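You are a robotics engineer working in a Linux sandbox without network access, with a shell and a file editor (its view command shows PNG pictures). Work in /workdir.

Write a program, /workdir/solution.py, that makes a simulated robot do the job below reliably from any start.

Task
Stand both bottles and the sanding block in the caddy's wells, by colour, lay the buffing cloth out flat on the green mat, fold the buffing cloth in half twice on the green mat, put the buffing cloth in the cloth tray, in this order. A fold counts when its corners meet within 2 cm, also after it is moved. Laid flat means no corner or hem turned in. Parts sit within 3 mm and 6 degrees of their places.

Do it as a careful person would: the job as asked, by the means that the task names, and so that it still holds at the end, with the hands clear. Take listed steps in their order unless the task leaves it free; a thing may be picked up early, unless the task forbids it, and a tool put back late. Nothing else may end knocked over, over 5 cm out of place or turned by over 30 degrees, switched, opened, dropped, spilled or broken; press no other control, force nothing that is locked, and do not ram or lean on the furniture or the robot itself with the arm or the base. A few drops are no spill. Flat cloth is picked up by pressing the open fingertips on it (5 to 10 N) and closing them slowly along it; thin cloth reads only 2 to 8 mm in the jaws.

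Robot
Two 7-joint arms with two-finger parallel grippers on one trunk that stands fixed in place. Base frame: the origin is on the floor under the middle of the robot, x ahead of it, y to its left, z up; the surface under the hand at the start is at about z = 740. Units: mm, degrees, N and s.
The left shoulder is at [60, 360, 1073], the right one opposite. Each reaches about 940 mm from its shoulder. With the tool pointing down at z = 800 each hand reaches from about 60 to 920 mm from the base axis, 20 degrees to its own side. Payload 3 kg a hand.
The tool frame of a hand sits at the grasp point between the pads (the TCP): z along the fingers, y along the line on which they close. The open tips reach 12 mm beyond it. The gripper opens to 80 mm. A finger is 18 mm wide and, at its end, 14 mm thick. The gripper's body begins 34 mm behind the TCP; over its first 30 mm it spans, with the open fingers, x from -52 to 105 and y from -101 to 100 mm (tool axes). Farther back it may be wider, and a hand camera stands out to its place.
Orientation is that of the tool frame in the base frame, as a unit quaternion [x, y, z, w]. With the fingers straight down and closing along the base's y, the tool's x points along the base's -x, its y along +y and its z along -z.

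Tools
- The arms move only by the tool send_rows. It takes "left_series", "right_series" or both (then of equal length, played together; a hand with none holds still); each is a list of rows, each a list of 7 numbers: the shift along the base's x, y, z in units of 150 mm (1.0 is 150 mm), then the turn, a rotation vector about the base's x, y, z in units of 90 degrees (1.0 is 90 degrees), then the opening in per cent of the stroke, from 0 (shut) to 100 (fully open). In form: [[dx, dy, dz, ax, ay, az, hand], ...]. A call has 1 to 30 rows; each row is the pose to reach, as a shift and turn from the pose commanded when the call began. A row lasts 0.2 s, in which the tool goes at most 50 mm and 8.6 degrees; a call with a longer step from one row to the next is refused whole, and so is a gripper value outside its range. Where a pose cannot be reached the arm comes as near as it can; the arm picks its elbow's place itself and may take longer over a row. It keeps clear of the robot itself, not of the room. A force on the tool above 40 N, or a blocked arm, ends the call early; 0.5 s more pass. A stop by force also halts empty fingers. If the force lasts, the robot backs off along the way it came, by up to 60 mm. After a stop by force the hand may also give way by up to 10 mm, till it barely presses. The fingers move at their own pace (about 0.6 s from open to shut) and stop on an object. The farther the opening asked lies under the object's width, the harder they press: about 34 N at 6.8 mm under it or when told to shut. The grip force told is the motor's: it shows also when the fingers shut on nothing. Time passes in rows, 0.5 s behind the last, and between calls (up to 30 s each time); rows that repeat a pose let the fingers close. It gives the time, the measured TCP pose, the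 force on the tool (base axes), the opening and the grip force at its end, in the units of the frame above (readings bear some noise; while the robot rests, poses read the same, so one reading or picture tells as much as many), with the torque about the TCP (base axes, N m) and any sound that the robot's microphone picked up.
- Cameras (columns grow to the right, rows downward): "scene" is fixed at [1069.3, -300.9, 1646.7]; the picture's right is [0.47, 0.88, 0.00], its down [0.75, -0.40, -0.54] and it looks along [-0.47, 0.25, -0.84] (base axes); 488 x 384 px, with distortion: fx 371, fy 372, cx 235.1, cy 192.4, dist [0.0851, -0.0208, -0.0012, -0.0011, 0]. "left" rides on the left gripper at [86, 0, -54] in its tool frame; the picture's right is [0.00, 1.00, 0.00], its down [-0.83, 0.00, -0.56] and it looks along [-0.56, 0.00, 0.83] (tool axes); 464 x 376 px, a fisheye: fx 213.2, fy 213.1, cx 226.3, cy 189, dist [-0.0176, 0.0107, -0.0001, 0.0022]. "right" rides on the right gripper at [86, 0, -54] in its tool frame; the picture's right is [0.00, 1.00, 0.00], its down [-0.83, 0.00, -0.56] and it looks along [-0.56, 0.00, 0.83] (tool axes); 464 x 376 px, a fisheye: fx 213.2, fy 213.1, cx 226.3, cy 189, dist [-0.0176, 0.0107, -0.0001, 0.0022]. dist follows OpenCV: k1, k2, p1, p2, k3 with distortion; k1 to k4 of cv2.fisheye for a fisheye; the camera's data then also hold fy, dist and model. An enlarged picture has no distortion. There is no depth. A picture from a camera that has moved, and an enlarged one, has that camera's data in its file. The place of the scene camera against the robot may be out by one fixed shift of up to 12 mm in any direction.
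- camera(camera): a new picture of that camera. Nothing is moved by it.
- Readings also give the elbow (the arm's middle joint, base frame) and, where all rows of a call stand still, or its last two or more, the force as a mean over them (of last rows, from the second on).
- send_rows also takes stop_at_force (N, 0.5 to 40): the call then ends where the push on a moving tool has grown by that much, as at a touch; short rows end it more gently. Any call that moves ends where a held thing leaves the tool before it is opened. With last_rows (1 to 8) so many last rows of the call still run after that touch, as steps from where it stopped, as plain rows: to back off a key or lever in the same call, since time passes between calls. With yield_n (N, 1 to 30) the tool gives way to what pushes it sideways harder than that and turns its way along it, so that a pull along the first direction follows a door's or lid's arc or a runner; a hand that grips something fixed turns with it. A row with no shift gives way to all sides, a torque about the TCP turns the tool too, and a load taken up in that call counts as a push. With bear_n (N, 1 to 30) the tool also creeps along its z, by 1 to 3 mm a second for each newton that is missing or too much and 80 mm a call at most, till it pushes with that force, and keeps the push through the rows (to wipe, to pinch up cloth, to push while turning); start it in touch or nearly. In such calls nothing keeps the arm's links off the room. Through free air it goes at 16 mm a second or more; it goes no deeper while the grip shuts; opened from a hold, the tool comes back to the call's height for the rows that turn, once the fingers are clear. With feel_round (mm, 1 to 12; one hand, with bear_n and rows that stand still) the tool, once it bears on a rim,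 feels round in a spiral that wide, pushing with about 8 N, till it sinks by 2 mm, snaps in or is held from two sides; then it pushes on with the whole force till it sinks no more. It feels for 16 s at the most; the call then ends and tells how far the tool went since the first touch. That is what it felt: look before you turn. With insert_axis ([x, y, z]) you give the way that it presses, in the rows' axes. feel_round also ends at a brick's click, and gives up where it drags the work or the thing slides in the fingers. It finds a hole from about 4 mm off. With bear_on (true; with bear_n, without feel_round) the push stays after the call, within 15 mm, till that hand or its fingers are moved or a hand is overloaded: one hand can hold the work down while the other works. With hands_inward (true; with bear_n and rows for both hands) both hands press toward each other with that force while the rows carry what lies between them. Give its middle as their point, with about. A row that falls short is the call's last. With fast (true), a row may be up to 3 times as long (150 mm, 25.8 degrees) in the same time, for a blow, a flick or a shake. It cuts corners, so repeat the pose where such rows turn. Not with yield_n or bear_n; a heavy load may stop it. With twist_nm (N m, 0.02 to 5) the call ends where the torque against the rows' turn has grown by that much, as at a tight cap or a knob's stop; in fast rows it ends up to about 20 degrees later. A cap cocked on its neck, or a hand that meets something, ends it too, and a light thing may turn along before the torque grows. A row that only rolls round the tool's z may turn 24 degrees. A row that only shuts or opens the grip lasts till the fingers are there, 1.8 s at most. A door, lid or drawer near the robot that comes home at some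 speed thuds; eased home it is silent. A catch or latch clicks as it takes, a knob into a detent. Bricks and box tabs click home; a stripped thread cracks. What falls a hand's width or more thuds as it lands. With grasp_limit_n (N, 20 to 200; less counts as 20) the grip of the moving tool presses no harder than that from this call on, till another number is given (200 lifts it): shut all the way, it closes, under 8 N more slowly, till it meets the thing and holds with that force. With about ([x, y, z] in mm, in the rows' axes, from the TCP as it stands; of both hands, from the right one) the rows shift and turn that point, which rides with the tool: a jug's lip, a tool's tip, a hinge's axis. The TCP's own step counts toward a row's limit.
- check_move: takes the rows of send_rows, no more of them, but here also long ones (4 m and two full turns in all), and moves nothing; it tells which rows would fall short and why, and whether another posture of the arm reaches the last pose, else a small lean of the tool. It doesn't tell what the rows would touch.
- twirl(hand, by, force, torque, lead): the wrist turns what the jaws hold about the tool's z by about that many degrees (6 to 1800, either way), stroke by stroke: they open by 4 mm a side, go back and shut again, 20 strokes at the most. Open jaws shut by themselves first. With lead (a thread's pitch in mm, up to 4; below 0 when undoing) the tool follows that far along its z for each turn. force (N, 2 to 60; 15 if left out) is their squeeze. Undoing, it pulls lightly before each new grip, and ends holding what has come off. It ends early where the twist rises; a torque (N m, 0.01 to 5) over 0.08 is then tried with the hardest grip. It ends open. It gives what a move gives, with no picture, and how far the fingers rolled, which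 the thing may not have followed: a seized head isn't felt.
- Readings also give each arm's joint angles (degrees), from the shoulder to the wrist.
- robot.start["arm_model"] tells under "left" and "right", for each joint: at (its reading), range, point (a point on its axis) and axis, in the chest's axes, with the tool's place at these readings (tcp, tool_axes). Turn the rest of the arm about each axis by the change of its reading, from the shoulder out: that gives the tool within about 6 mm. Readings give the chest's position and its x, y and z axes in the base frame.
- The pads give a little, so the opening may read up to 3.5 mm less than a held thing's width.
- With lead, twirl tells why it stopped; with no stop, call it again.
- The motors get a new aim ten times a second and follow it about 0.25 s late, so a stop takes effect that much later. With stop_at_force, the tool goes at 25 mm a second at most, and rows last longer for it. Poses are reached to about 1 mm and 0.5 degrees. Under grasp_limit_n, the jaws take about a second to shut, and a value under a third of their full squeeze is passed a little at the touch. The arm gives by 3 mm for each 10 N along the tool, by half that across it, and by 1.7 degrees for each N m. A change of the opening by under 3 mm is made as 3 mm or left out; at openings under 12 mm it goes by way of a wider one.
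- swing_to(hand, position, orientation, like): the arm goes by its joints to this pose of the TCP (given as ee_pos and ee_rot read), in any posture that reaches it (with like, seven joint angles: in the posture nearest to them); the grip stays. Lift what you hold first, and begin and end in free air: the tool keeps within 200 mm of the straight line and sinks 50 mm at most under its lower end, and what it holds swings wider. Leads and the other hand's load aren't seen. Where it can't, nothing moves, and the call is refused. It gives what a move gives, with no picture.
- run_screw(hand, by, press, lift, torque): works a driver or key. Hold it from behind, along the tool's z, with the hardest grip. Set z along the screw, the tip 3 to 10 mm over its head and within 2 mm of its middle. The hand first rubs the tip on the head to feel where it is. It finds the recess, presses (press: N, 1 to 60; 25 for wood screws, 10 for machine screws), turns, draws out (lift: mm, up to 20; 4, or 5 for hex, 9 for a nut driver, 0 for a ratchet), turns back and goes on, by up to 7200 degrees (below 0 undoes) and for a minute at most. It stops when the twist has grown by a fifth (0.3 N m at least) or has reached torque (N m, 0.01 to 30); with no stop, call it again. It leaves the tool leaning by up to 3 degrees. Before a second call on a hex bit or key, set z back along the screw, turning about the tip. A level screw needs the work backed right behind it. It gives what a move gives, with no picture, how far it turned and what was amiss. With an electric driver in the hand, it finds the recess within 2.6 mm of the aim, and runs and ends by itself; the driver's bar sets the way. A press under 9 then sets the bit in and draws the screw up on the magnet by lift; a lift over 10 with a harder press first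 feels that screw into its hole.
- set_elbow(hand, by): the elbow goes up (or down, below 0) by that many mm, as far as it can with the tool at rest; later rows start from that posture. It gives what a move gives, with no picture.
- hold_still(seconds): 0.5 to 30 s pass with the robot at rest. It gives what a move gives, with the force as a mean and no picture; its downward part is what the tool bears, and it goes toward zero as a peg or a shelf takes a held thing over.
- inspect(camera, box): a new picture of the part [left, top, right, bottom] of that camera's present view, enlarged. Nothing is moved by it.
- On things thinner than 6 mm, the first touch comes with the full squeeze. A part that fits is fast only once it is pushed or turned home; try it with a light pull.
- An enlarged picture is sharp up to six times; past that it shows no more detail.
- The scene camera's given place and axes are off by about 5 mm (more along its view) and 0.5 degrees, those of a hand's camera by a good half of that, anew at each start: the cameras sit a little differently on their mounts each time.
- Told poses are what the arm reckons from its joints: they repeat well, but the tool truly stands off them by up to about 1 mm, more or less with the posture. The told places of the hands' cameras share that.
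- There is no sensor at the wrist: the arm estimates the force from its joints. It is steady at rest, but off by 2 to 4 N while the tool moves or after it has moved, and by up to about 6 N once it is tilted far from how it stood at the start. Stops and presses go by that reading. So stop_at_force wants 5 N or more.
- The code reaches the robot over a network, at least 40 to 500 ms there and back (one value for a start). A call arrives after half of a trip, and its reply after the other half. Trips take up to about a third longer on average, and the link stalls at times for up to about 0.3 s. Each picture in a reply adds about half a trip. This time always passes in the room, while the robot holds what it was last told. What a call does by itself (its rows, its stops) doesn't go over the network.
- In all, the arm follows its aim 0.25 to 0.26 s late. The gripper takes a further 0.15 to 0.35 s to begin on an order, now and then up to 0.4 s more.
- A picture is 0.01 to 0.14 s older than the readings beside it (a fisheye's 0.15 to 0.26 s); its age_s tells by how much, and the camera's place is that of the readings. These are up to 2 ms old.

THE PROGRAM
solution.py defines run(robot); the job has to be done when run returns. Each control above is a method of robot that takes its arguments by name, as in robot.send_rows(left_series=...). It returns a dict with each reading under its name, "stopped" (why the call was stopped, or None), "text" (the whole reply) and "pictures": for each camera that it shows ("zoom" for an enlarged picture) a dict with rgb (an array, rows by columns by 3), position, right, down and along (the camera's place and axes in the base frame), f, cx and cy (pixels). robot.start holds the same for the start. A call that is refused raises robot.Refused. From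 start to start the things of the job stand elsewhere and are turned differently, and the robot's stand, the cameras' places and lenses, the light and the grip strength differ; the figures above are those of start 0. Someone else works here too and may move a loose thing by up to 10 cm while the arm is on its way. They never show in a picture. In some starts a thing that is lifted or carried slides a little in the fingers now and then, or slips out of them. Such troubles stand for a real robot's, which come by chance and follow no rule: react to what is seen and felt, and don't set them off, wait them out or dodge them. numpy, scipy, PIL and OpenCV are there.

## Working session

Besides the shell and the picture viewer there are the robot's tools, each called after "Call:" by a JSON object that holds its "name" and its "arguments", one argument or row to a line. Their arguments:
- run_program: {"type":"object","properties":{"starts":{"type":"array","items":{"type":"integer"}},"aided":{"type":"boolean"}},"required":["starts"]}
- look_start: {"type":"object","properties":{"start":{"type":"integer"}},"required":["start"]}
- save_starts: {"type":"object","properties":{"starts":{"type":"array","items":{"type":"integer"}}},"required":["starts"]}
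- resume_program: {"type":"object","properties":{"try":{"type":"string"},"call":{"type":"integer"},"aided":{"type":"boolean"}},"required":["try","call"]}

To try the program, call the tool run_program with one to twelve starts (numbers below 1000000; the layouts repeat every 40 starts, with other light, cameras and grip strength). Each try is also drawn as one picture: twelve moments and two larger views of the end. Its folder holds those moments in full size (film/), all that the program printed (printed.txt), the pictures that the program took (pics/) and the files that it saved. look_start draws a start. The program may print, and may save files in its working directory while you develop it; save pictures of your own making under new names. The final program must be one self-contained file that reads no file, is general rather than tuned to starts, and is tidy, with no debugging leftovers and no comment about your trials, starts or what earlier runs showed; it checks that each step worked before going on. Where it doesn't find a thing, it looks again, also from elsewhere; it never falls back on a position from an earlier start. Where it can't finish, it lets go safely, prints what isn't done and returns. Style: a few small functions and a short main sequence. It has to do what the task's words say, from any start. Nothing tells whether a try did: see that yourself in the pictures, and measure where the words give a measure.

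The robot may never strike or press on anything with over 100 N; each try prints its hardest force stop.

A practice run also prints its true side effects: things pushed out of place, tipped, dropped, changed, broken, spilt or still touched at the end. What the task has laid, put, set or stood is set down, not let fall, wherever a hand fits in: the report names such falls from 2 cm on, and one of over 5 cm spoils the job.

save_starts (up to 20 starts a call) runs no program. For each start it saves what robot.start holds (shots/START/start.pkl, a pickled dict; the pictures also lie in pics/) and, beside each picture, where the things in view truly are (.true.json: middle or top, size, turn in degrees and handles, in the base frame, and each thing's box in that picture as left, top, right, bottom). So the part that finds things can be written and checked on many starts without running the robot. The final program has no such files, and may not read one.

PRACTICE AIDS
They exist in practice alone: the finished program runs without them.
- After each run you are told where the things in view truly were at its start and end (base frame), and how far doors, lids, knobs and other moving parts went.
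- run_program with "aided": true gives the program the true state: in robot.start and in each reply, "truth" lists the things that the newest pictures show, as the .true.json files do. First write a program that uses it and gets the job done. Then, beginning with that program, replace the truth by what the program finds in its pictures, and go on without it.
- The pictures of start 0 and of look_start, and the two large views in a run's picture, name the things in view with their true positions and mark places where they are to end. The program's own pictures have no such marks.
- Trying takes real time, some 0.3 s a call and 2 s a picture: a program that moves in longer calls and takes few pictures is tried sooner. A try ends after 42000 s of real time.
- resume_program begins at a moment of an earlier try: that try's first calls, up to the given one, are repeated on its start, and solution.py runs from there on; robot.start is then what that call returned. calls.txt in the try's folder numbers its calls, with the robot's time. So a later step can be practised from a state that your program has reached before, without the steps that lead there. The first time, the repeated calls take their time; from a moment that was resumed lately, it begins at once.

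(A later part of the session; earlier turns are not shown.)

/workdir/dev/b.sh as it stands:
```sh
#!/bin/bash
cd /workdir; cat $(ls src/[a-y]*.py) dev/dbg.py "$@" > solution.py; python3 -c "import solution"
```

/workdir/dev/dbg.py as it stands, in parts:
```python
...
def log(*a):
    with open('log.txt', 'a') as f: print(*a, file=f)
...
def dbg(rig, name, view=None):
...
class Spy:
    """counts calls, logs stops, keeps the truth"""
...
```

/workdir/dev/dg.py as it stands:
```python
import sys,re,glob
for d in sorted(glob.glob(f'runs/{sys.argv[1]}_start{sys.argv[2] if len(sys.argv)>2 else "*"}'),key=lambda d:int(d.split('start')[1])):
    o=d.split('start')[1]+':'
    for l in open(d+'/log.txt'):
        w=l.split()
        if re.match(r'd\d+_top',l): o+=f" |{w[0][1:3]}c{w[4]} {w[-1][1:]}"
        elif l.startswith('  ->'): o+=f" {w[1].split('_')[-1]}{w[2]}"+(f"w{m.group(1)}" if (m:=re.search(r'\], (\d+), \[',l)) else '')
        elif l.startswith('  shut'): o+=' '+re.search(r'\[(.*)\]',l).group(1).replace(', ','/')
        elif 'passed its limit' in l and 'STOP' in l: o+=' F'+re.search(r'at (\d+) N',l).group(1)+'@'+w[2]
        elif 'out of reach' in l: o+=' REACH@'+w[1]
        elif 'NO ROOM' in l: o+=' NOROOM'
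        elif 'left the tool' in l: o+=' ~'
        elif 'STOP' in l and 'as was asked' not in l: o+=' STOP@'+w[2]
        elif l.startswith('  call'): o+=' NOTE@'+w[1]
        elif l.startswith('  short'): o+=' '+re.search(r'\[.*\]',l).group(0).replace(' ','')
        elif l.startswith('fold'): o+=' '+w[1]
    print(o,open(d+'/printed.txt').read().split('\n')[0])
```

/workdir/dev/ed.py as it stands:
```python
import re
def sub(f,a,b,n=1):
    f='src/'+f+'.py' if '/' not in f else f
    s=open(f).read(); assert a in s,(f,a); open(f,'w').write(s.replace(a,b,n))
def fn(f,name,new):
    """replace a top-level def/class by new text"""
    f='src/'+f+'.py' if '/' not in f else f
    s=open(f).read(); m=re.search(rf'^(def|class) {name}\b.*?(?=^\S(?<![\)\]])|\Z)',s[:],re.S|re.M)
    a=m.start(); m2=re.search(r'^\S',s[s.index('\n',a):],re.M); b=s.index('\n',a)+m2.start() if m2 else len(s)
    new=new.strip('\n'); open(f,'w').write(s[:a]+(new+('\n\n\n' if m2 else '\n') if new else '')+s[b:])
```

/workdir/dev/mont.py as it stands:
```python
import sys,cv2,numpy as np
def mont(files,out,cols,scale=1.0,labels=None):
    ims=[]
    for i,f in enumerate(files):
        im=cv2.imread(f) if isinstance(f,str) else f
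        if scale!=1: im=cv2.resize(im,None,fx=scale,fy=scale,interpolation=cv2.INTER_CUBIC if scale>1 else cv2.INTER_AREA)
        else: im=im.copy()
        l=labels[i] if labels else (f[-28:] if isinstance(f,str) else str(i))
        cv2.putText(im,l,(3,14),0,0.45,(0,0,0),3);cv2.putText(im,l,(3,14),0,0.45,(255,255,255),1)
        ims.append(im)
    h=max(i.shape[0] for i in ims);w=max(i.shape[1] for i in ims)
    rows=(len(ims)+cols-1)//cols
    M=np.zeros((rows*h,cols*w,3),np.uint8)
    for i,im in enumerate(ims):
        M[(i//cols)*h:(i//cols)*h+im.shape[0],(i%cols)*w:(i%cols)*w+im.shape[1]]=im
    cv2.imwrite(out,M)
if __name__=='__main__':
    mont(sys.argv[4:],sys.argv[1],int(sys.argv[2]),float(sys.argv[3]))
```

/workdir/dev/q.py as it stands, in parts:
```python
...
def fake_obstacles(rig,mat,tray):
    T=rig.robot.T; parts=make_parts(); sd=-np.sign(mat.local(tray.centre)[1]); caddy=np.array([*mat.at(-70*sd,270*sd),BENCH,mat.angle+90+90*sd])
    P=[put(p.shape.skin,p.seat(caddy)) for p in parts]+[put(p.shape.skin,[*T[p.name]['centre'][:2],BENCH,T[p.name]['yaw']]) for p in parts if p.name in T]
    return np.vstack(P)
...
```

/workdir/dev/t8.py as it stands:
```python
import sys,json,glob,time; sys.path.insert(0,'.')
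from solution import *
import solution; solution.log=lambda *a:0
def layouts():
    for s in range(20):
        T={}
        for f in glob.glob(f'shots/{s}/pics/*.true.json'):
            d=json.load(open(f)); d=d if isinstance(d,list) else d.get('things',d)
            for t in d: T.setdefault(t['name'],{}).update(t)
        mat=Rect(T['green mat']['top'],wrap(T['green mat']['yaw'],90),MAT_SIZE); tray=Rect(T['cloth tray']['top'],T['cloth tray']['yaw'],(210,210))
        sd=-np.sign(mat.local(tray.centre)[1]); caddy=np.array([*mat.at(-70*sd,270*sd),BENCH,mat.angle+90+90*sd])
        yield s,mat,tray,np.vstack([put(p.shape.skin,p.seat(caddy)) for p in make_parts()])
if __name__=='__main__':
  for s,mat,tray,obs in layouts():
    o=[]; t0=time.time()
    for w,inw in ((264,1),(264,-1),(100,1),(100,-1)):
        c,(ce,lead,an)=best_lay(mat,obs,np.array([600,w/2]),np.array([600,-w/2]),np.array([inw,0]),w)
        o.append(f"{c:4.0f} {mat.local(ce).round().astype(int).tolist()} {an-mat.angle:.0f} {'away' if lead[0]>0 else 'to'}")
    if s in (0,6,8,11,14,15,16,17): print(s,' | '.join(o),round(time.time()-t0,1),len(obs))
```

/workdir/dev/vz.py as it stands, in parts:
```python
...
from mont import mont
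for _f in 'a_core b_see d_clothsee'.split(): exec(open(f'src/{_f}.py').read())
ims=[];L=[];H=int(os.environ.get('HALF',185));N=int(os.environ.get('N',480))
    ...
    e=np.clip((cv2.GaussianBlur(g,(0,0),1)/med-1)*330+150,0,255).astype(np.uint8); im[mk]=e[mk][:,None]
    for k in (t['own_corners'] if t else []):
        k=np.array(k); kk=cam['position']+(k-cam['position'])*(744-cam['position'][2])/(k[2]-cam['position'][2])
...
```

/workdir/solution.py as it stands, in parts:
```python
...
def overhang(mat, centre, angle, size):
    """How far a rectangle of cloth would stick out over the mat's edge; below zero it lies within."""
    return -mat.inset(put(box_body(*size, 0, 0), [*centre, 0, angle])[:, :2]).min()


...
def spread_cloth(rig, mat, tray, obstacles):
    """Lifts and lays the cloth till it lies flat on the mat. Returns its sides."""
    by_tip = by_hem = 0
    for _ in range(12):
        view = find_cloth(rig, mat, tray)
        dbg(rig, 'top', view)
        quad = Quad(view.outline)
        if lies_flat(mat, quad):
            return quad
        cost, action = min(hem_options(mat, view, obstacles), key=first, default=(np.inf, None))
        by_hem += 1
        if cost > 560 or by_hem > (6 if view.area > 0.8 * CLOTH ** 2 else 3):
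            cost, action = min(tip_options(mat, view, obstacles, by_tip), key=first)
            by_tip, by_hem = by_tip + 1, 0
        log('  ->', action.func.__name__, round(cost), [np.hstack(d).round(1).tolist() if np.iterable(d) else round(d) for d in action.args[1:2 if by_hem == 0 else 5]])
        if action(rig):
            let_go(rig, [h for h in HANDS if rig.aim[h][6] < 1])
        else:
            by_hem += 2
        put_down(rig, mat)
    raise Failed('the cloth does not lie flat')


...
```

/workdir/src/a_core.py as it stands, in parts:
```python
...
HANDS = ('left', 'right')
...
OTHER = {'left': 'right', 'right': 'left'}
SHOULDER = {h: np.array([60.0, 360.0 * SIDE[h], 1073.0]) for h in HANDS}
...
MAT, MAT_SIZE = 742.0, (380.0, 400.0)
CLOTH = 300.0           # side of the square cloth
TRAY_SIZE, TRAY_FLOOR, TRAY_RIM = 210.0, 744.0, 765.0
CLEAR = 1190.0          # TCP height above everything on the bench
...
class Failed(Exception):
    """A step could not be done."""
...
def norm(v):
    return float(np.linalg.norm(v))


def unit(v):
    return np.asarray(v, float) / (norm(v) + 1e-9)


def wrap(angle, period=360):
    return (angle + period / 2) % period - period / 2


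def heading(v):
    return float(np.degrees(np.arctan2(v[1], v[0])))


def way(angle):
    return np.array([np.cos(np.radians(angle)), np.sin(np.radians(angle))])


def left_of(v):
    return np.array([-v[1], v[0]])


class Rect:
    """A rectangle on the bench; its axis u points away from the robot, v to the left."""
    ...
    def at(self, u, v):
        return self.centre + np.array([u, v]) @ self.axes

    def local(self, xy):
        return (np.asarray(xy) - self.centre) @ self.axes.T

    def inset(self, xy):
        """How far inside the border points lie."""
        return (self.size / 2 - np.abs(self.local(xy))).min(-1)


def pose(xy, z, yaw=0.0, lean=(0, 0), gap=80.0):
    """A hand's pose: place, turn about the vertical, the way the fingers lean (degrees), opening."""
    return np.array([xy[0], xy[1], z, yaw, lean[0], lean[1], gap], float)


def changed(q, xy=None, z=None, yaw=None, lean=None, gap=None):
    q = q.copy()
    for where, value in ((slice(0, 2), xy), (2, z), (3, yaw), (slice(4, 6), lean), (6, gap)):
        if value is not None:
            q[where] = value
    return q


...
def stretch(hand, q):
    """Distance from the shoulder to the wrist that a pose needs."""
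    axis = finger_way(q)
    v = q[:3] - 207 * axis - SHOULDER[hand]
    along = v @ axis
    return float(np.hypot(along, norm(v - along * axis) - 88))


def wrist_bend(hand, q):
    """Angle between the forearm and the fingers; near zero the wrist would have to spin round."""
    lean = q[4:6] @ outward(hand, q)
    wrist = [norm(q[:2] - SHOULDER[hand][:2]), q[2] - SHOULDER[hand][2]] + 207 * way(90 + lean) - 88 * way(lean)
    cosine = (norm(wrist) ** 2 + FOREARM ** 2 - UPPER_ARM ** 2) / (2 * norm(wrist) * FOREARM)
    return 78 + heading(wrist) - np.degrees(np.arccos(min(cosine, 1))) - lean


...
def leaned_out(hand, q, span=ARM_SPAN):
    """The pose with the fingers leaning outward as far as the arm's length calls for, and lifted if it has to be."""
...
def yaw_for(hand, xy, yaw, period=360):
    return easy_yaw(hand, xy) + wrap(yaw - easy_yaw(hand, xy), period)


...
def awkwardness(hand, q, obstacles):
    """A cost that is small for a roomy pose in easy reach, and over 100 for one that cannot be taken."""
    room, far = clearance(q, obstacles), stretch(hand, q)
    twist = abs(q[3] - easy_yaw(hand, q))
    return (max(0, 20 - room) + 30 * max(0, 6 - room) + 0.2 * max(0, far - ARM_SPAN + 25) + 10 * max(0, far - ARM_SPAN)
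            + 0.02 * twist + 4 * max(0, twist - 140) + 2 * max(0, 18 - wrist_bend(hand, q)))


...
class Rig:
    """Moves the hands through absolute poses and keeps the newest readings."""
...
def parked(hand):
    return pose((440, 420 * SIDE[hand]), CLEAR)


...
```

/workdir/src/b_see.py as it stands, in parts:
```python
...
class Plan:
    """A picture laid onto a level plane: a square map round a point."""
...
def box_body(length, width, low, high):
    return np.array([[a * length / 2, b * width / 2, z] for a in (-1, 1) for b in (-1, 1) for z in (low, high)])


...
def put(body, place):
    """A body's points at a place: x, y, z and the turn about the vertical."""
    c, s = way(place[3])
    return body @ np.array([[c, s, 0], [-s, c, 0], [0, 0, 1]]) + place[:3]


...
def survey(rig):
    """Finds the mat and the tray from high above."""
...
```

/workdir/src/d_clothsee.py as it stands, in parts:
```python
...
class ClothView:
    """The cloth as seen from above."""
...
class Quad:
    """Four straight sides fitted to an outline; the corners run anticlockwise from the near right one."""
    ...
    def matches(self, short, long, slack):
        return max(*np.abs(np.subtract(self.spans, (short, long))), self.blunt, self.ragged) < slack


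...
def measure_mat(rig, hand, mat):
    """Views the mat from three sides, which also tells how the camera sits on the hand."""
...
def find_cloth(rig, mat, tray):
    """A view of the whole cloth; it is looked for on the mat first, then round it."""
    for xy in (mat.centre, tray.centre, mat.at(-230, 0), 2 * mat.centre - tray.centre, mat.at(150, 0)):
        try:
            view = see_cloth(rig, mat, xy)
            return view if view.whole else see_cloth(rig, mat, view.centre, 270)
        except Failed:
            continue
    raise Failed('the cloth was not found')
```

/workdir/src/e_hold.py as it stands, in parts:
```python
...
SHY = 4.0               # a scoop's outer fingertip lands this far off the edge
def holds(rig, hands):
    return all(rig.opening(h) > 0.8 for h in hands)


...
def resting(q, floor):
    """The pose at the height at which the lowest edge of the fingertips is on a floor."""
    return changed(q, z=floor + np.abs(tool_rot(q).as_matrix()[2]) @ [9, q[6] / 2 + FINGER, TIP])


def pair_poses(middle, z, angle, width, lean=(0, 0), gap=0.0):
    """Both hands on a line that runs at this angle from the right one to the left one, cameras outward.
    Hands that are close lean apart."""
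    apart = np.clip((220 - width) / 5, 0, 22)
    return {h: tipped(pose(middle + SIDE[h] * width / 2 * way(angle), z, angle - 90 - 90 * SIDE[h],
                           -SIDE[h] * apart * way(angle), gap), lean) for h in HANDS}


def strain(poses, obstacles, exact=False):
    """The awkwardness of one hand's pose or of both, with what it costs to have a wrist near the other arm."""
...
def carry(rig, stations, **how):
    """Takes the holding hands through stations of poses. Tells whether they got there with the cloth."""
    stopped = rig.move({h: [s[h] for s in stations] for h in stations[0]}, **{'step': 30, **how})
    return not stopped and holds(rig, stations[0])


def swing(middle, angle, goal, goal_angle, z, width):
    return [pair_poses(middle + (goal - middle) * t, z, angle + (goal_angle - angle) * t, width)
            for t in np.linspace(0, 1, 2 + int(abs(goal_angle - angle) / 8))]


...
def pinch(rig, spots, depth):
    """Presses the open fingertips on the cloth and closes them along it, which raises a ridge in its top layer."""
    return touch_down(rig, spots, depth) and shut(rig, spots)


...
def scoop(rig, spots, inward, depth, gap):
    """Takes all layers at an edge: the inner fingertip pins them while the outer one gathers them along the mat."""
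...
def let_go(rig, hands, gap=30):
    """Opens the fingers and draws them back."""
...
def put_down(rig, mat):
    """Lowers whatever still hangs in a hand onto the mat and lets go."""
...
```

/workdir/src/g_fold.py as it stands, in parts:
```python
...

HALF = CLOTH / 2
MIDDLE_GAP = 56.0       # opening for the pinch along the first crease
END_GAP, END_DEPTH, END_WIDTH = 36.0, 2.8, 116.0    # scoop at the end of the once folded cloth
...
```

View /workdir/dev/m1.png

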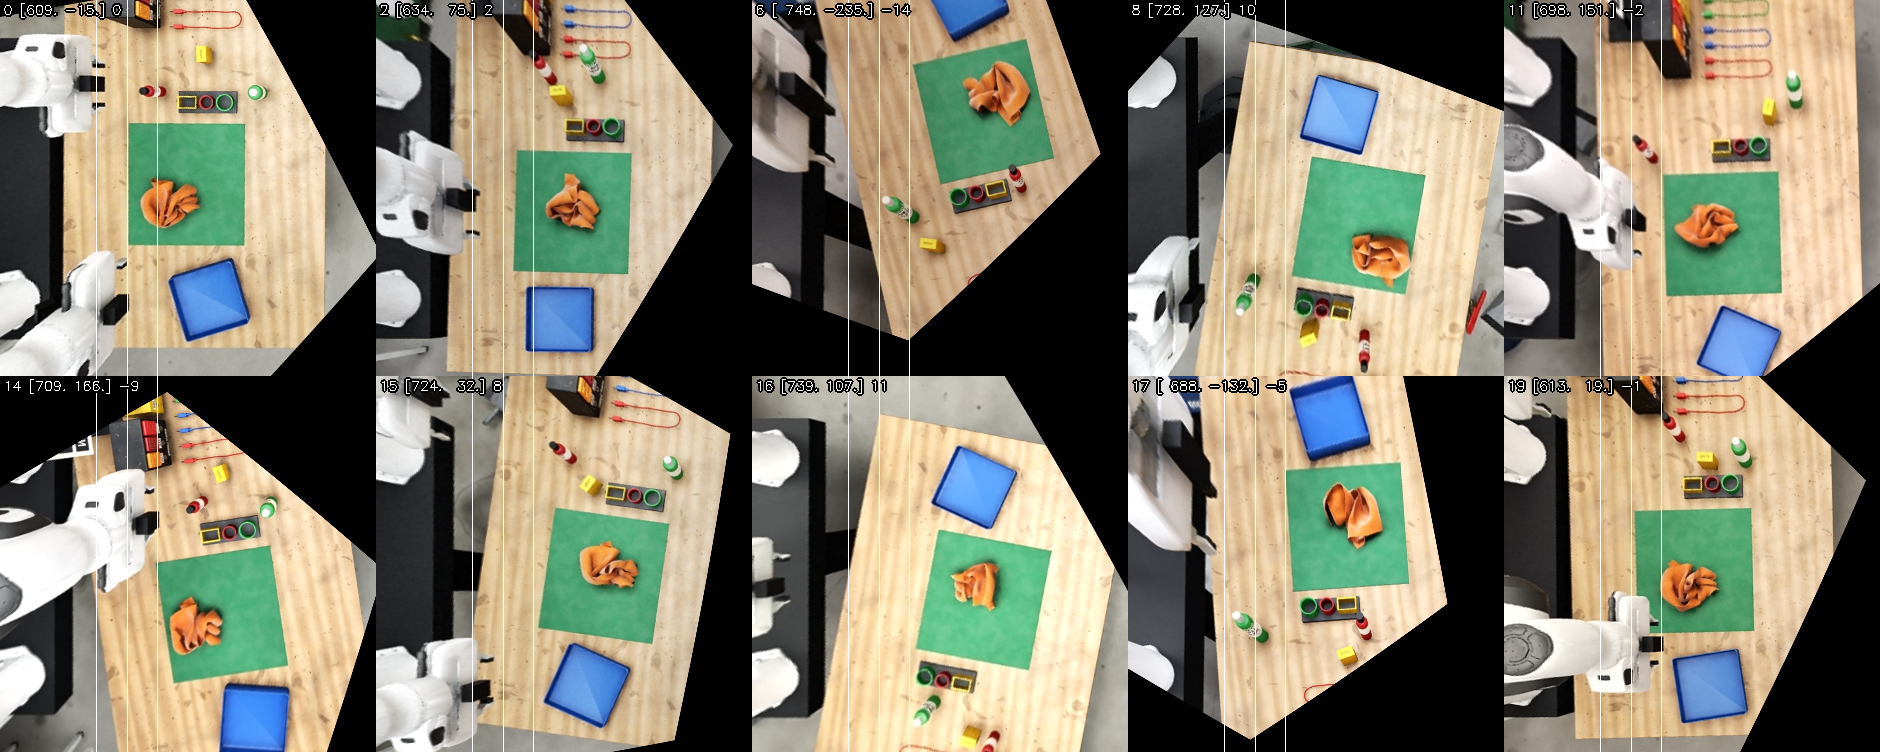

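```bash
cd /workdir && cp src/f_spread.py old/f_spread_v3.py && cat > src/f_spread.py <<'E'


# ---------------------------------------------------------------- spreading the cloth

TIP_GAP = 56.0          # opening for a pinch of the top layer
HEM_GAP, HEM_DEPTH = 36.0, 1.3      # scoop at a hem
END = 45.0              # a hem is held this far from its corners, which a grip would leave curled
WIDTH = CLOTH - 2 * END


class Edge:
    """A fairly straight stretch of the cloth's outline, with the two points at which it would be lifted."""

    def __init__(self, view, begin, count):
        points = np.roll(view.outline, -begin, axis=0)[:count]
        self.length = norm(points[-1] - points[0])
        margin = int(max(np.clip((self.length - 110) / 2, 14, END), (self.length - 260) / 2))
        self.holds = a, b = points[[margin, -margin]]
        self.middle, self.width, self.inward = (a + b) / 2, norm(b - a), left_of(unit(b - a))
        self.angle = 90 + wrap(heading(b - a) - 90, 180)
        light = np.roll(view.light, -begin)[margin - 10:count - margin + 10].mean()
        doubts = [min([60] + [c.doubt + 3 * max(0, norm(c.tip - end) - 12) for c in view.corners]) for end in points[[0, -1]]]
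        self.is_hem = light > 0.885 and self.length < CLOTH + 20
        self.is_whole = self.is_hem and self.length > CLOTH - 32
        self.beyond = self.is_hem * (CLOTH - self.length) / 2 * np.clip((doubts[1] - doubts[0]) / 30, -1, 1) * unit(b - a) @ way(self.angle)
        self.cost = (0.8 * max(0, CLOTH - self.length) + 2 * np.abs((points - a) @ self.inward).max()
                     + (sum(doubts) + 1200 * max(0, 0.95 - light) if self.is_hem else 380))


def edges_of(view):
    spans = set()
    for slack in (5, 9, 15, 24):
        knots = cv2.approxPolyDP(view.outline.astype(np.float32), slack, True)[:, 0]
        marks = sorted(np.linalg.norm(view.outline - k, axis=1).argmin() for k in knots)
        spans |= {(i, (j - i) % len(view.outline)) for i, j in zip(marks, np.roll(marks, -1))}
    return [Edge(view, begin, count) for begin, count in spans if count >= 110]


def step_cost(mat, points):
    """What it costs to have fingertips slide where they could catch the mat's edge."""
    return np.interp(mat.inset(points), (-60, -42, 12, 28), (0, 40, 40, 0)).sum()


def trail_stations(centre, lead, angle, width, drop=CLOTH):
    """Lays a cloth that hangs this far down from both hands, from its lower edge on."""
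    return [pair_poses(centre + run * lead, MAT + z, angle, width, lean * lead) for run, z, lean in
            ((-175, drop + 20, 0), (-175, drop - 13, 0), (-150, drop - 43, 0), (112, 24, -15))]


def overhang(mat, centre, angle, size):
    """How far a rectangle of cloth would stick out over the mat's edge; below zero it lies within."""
    return -mat.inset(put(box_body(*size, 0, 0), [*centre, 0, angle])[:, :2]).min()


def easiest_lay(lays, width, obstacles):
    def overreach(lay):
        return sum(max(0, norm(q[:2] - SHOULDER[h][:2]) - 810) for s in trail_stations(*lay, width)[::3] for h, q in s.items())

    return min(((cost + sum(strain(s, obstacles) for s in trail_stations(*lay, width)[::3]), lay)
                for cost, lay in sorted(lays, key=lambda entry: entry[0] + 2 * overreach(entry[1]))[:16]), key=first)


def square_lay(mat, obstacles, edge):
    """The cost and the place of the best way to lay the cloth out on the mat by a whole hem, the same side up."""
    side, lays = np.sign(-edge.inward @ left_of(way(edge.angle))), []
    for angle, u, v in itertools.product(mat.angle + np.arange(0, 181, 15), (0, -15, -30, -45), (-35, 0, 35)):
        if 25 < angle < 155:
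            cost = np.interp(overhang(mat, mat.at(u, v), angle, (CLOTH, CLOTH)), (-40, -10, 10, 100), (0, 25, 130, 200))
            lays.append((cost, (mat.at(u, v), side * left_of(way(angle)), angle)))
    return easiest_lay(lays, edge.width, obstacles)


def turning_lay(mat, obstacles, edge):
    """The cost and the place of the best way to lay the cloth away from the robot, so that its lower hem is next at hand."""
    lays = []
    for angle, u, v in itertools.product(range(60, 121, 15), (10, -10, -110, -140), range(-75, 76, 25)):
        centre, lead = mat.at(u, v), way(angle - 90)
        aside = np.abs(mat.local(put(box_body(CLOTH, CLOTH, 0, 0), [*centre, 0, angle])[:, :2])[:, 1]).max()
        hem = [centre - HALF * lead + s * WIDTH / 2 * way(angle) for s in (1, -1)]
        cost = max(0, aside - 190) + 0.5 * abs(angle - 90) - 0.2 * u + 0.1 * abs(centre[1]) + step_cost(mat, hem)
        lays.append((cost, (centre - edge.beyond * way(angle), lead, angle)))
    return easiest_lay(lays, edge.width, obstacles)


def edge_spots(mat, edge):
    """Whether an edge is scooped or only its top layer pinched, and the hands' poses for that."""
    if (edge.is_whole or not edge.is_hem) and step_cost(mat, edge.holds) < 25:
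        return True, pair_poses(edge.middle + (HEM_GAP - SHY) * edge.inward, MAT + 16, edge.angle, edge.width)
    spots = pair_poses(edge.middle + 36 * edge.inward, 0, edge.angle, edge.width, gap=TIP_GAP)
    return False, {h: resting(q, MAT) for h, q in spots.items()}


def edge_options(mat, view, obstacles):
    for edge in edges_of(view):
        cost = strain(edge_spots(mat, edge)[1], obstacles, True)
        if cost < 110:
            yield cost + edge.cost + step_cost(mat, edge.holds), edge


def trail_by_edge(rig, mat, edge, lay):
    """Takes an edge at two points, lifts the cloth clear and lays it down again."""
    (scooped, spots), (centre, lead, angle) = edge_spots(mat, edge), lay
    drop = CLOTH if edge.is_whole else CLOTH + 30
    lift = [pair_poses(edge.middle + 60 * edge.inward, MAT + 150, edge.angle, edge.width),
            *swing(edge.middle + 90 * edge.inward, edge.angle, centre - 175 * lead, angle, MAT + drop + 20, edge.width)]
    return ((scoop(rig, spots, edge.inward, HEM_DEPTH if edge.is_hem else 4, HEM_GAP) if scooped else pinch(rig, spots, 6))
            and carry(rig, lift, step=35, hold=5) and carry(rig, trail_stations(*lay, edge.width, drop)[1:]))


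def tip_options(mat, view, obstacles, variant):
    """Ways to lift the cloth near a point of its outline and to draw it out sideways into a long shape.
    The variants differ in how it is pinched."""
    for c, hand, flip, side in itertools.product(view.corners, HANDS, (0, 180), (1, -1)):
        turn, xy = flip + 90 * (variant % 2), c.tip + np.clip(4000 / c.sharpness, 30, 60) * c.inward
        yaw = yaw_for(hand, xy, heading(c.inward) + turn)
        cost, spot = min(((awkwardness(hand, q, obstacles) + norm(q[4:6]), q) for q in
                          (resting(pose(xy, 0, yaw, tilt * way(yaw), TIP_GAP), MAT) for tilt in (0, 20, -20))), key=first)
        lead = way(side * 102 + mat.angle / 2)
        start = mat.at(-30, 0) - 190 * lead
        top = pose(start, MAT + 400, yaw_for(hand, mat.centre, heading(-lead) + turn), gap=0)
        path = [changed(spot, xy=xy + 60 * c.inward, z=MAT + 260, gap=0), top, changed(top, z=top[2] - 45),
                changed(top, xy=start + 50 * lead, z=top[2] - 85), changed(top, xy=start + 350 * lead, z=MAT + 35)]
        cost += sum(strain({hand: q, OTHER[hand]: parked(OTHER[hand])}, obstacles) for q in path[1::3]) + step_cost(mat, [xy])
        yield cost - norm(c.tip - view.centre) + 0.5 * max(0, c.sharpness - 90) - 200 * np.mean(c.light), (hand, spot, path)


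def trail_by_tip(rig, hand, spot, path):
    stations = [{hand: q} for q in path]
    return pinch(rig, {hand: spot}, 10) and carry(rig, stations[:2], step=45, hold=5) and carry(rig, stations[2:])


def lies_flat(mat, quad):
    return quad.matches(CLOTH, CLOTH, 13) and mat.inset(quad.outline).min() > -8


def spread_cloth(rig, mat, tray, obstacles):
    """Lifts and lays the cloth till it lies flat on the mat. Returns its sides."""
    missed, squared, stale = [], False, 0

    def penalty(xy):
        return 400 * sum(norm(xy[:2] - m[:2]) < 35 for m in missed[-4:])

    for attempt in range(ROUNDS):
        view = find_cloth(rig, mat, tray)
        dbg(rig, 'top', view)
        quad = Quad(view.outline)
        if lies_flat(mat, quad):
            return quad
        cost, edge = min(((c + penalty(e.middle), e) for c, e in edge_options(mat, view, obstacles)), key=first, default=(np.inf, None))
        stale = stale + 1 if view.area < 0.75 * CLOTH ** 2 else 0
        if cost > 560 or stale > 4 or view.area < 0.3 * CLOTH ** 2 and edge.length < 200:
            hand, spot, path = min(tip_options(mat, view, obstacles, len(missed)), key=lambda o: o[0] + penalty(o[1][1]))[1]
            log('  -> tip', round(min(cost, 999)))
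            done, place, squared, stale = trail_by_tip(rig, hand, spot, path), spot, False, 0
        else:
            lay = square_lay(mat, obstacles, edge) if edge.is_whole and not squared else (np.inf, None)
            squared = lay[0] < (500 if edge.inward[0] > 0 else 100)
            lay = lay if squared else turning_lay(mat, obstacles, edge)
            log('  ->', 'SQUARE' if squared else 'whole' if edge.is_whole else 'hem' if edge.is_hem else 'fold', f'{cost:.0f}w{edge.width:.0f}{"s" if edge_spots(mat, edge)[0] else "p"}', edge.middle.round(), round(edge.angle), round(lay[0]), mat.local(lay[1][0]).round(), round(lay[1][2]))
            done, place = trail_by_edge(rig, mat, edge, lay[1]), edge.middle
        if done:
            let_go(rig, [h for h in HANDS if rig.aim[h][6] < 1])
        else:
            missed.append(place)
        put_down(rig, mat)
    raise Failed('the cloth does not lie flat')
ROUNDS = 9
E
python3 - <<'E'
import sys; sys.path.insert(0,'dev')
from ed import *
sub('a_core',"CLOTH = 300.0           # side of the square cloth\n","CLOTH = 296.0           # side of the square cloth\nHALF = CLOTH / 2\n")
sub('g_fold',"HALF = CLOTH / 2\n","")
sub('d_clothsee',"for xy in (mat.centre, tray.centre,","for xy in (mat.at(-30, 0), tray.centre,")
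E
grep -n "def easiest" src/*.py; cat > dev/k6.py <<'E'

def run(robot):
    robot=Spy(robot); rig=Rig(robot); robot.rig=rig
    mat,tray=survey(rig); obs=rig.obstacles=fake_obstacles(rig,mat,tray)
    for h in HANDS: mat=measure_mat(rig,h,mat)
    rig.mat_dbg=(mat.centre,mat.angle,mat.size)
    try: spread_cloth(rig,mat,tray,obs); print('flat')
    except Failed as e: print(e)
    log('real',round(time.time()-_T0))
E
dev/b.sh dev/q.py dev/k6.py; cat > dev/t11.py <<'E'
import sys; sys.path.insert(0,'dev')
from t8 import *
class E: pass
for s,mat,tray,obs in layouts():
    o=[]; t0=time.time()
    for f,w,b in ((square_lay,206,0),(turning_lay,206,0),(turning_lay,90,80),(turning_lay,90,-80)):
        e=E(); e.inward=np.array([1,0]); e.angle=90; e.width=w; e.beyond=b
        c,(ce,lead,an)=f(mat,obs,e); o.append(f"{c:4.0f} {mat.local(ce).round().astype(int).tolist()} {an-mat.angle:.0f}")
    if s in (0,6,8,11,14,15,16,17): print(s,' | '.join(o),round(time.time()-t0,1))
E
python3 dev/t11.py; cat > dev/t12.py <<'E'
import sys; sys.path.insert(0,'dev')
from t8 import *
from mont import mont
import os,re
Ls={s:r for s,*r in layouts()}; ims=[];L=[]
fs=[g for f in sys.argv[1:] for g in (sorted(glob.glob(f+'/d*top.pkl')) if os.path.isdir(f) else [f])]
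cols=int(os.environ.get('COLS',9)); last=None
for f in fs:
    s=int(re.search(r'start(\d+)',f).group(1)); cam,t,c,m=pickle.load(open(f,'rb'))[:4]; mat=Rect(*m); obs=Ls[s%40][2] if s%40<20 else np.zeros((1,3))
    if os.environ.get('ROWS') and last not in (None,s):
        while len(ims)%cols: ims.append(np.zeros((540,540,3),np.uint8)); L.append('')
    last=s
    v=ClothView(Plan(cam,c,270,744),mat); im=v.plan.rgb[:,:,::-1].copy(); P=lambda p:tuple((np.array(p[:2])-v.plan.origin).round().astype(int).tolist())
    for p,l in zip(v.outline[::2],v.light[::2]): cv2.circle(im,P(p),0,(255,255,255) if l>0.9 else (0,0,0),3)
    for k in (t['own_corners'] if t else []): cv2.circle(im,P(k),6,(255,0,255),3)
    o=sorted(edge_options(mat,v,obs),key=first)
    if o:
        c,e=o[0]; cv2.line(im,P(e.holds[0]),P(e.holds[1]),(255,0,0) if e.is_whole else (0,0,255) if e.is_hem else (255,255,0),6)
    ims.append(im); L.append(f"{s}/{f[-10:-8]} {v.area/876:.0f}% "+(f'{c:.0f}' if o else ''))
mont(ims,'dev/m1.png',cols,float(os.environ.get('SC',0.37)),L)
E
COLS=12 SC=0.29 python3 dev/t12.py runs/075_start{4,5,6,17}
```

```text
src/c2_parts.py:15:def easiest(hand, poses, obstacles):
src/f_spread.py:55:def easiest_lay(lays, width, obstacles):
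0  101 [0, 0] 90 |    3 [10, 25] 90 |   25 [10, -55] 90 |   25 [10, 80] 90 0.4
6  101 [0, 0] 165 |   75 [-140, 0] 89 |  170 [-84, -58] 134 |  130 [-159, 28] 104 0.5
8  106 [-30, -35] 90 |   44 [-140, 0] 80 |   59 [-154, -79] 80 |   75 [-126, 79] 80 0.4
11   89 [-15, 0] 90 |   42 [-110, -25] 92 |   63 [-107, -55] 92 |   74 [-143, 55] 92 0.4
14   77 [-15, 0] 90 |   55 [-140, 0] 99 |   67 [-127, -79] 99 |   85 [-132, 55] 84 0.4
15   78 [0, 0] 90 |   31 [-140, 0] 82 |   51 [-151, -79] 82 |   51 [-129, 79] 82 0.4
16  107 [-30, -35] 90 |   42 [-140, 0] 79 |   57 [-155, -79] 79 |   71 [-125, 79] 79 0.4
17   98 [-15, 0] 90 |   41 [-140, 0] 95 |   62 [-133, -55] 95 |   61 [-117, 55] 95 0.4
```

View /workdir/dev/m1.png

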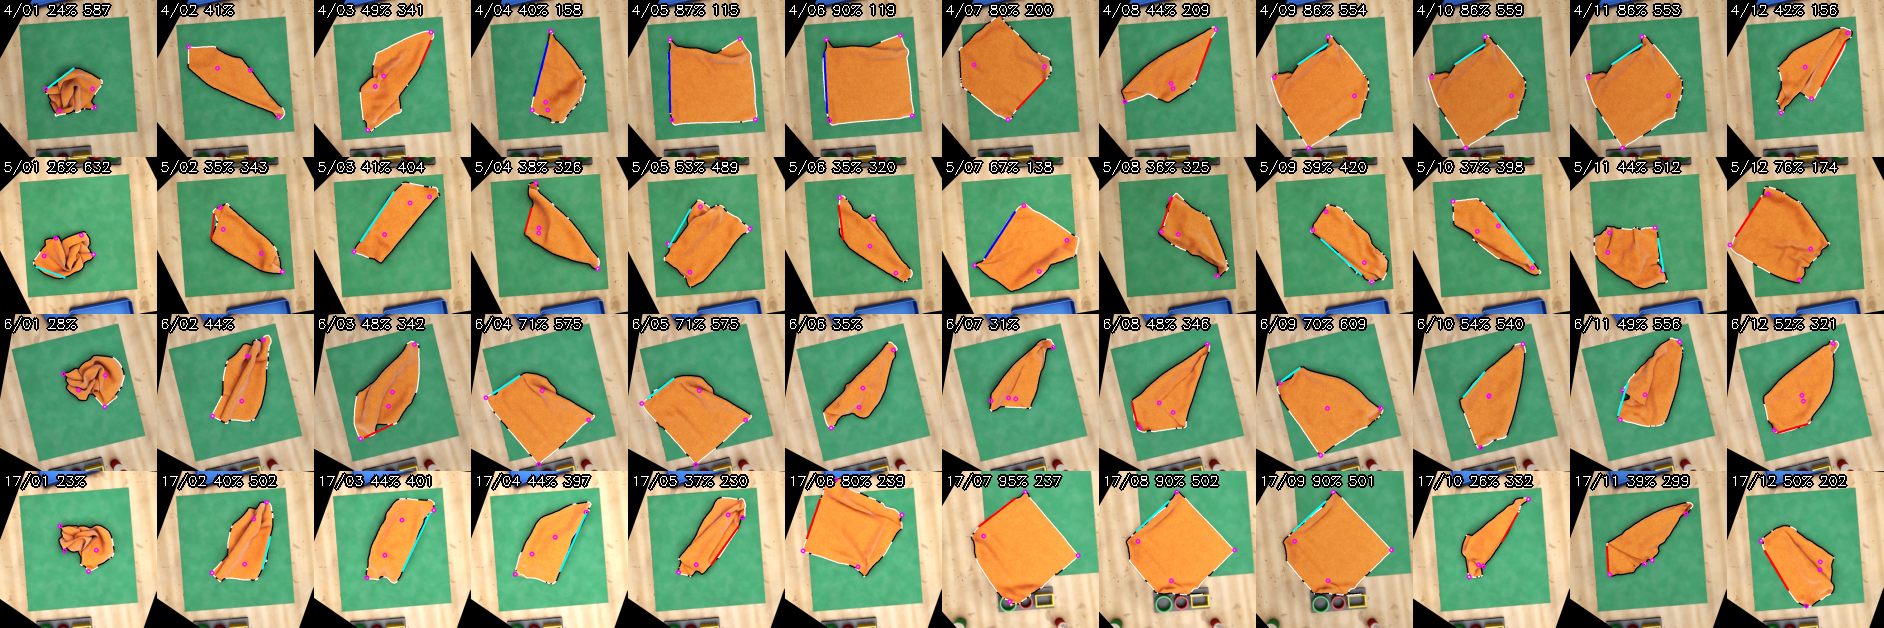

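```bash
cd /workdir && cat > /tmp/a.py <<'E'
import sys; sys.path.insert(0,'dev')
from t8 import *
for s,mat,tray,obs in layouts():
    if s in (0,8):
        for st in trail_stations(mat.at(-15,0),-mat.axes[0],mat.angle+90,206)[::3]:
            print(s,round(strain(st,obs)),[(round(awkwardness(h,leaned_out(h,q),obs)),round(wrist_bend(h,leaned_out(h,q))),round(stretch(h,leaned_out(h,q))),leaned_out(h,q)[4:6].round().tolist()) for h,q in st.items()])
E
python3 /tmp/a.py; sed -i "s|        elif l.startswith('  ->'): .*|        elif l.startswith('  ->'): o+=f' {w[1]}{w[2]}'|" dev/dg.py
```

```text
0 6 [(4, 79, 694, [0.0, -3.0]), (2, 77, 685, [0.0, 3.0])]
0 96 [(46, -5, 388, [15.0, -3.0]), (50, -7, 373, [15.0, 3.0])]
8 176 [(6, 67, 703, [12.0, -4.0]), (149, 14, 716, [52.0, 29.0])]
8 48 [(38, -1, 430, [15.0, -0.0]), (11, 13, 546, [14.0, 5.0])]
```

```bash
cd /workdir && python3 - <<'E'
import sys; sys.path.insert(0,'dev')
from ed import *
fn('f_spread','trail_stations','''def trail_stations(centre, lead, angle, width, drop=CLOTH):
    """Lays a cloth that hangs this far down from both hands, from its lower edge on."""
    return [pair_poses(centre + run * lead, MAT + z, angle, width) for run, z in
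            ((-175, drop + 20), (-175, drop - 13), (-150, drop - 43), (112, 22))]
''')
E
dev/b.sh dev/q.py dev/k6.py; python3 dev/t11.py | cut -c1-60
```

```text
0   20 [0, 0] 90 |    0 [10, 25] 90 |   14 [10, -55] 90 |   
6   90 [0, 0] 165 |   62 [-140, 0] 104 |  148 [-84, -58] 134
8   53 [-30, -35] 90 |   40 [-140, 0] 80 |   47 [-154, -79] 
11   36 [-15, 0] 90 |   36 [-110, -25] 92 |   49 [-107, -55]
14   38 [-15, 0] 90 |   49 [-140, 0] 99 |   56 [-127, -79] 9
15   31 [0, 0] 90 |   31 [-140, 0] 82 |   38 [-151, -79] 82 
16   59 [-30, -35] 90 |   37 [-140, 0] 79 |   45 [-155, -79]
17   38 [-15, 0] 90 |   33 [-10, 25] 95 |   45 [-103, -55] 9
```

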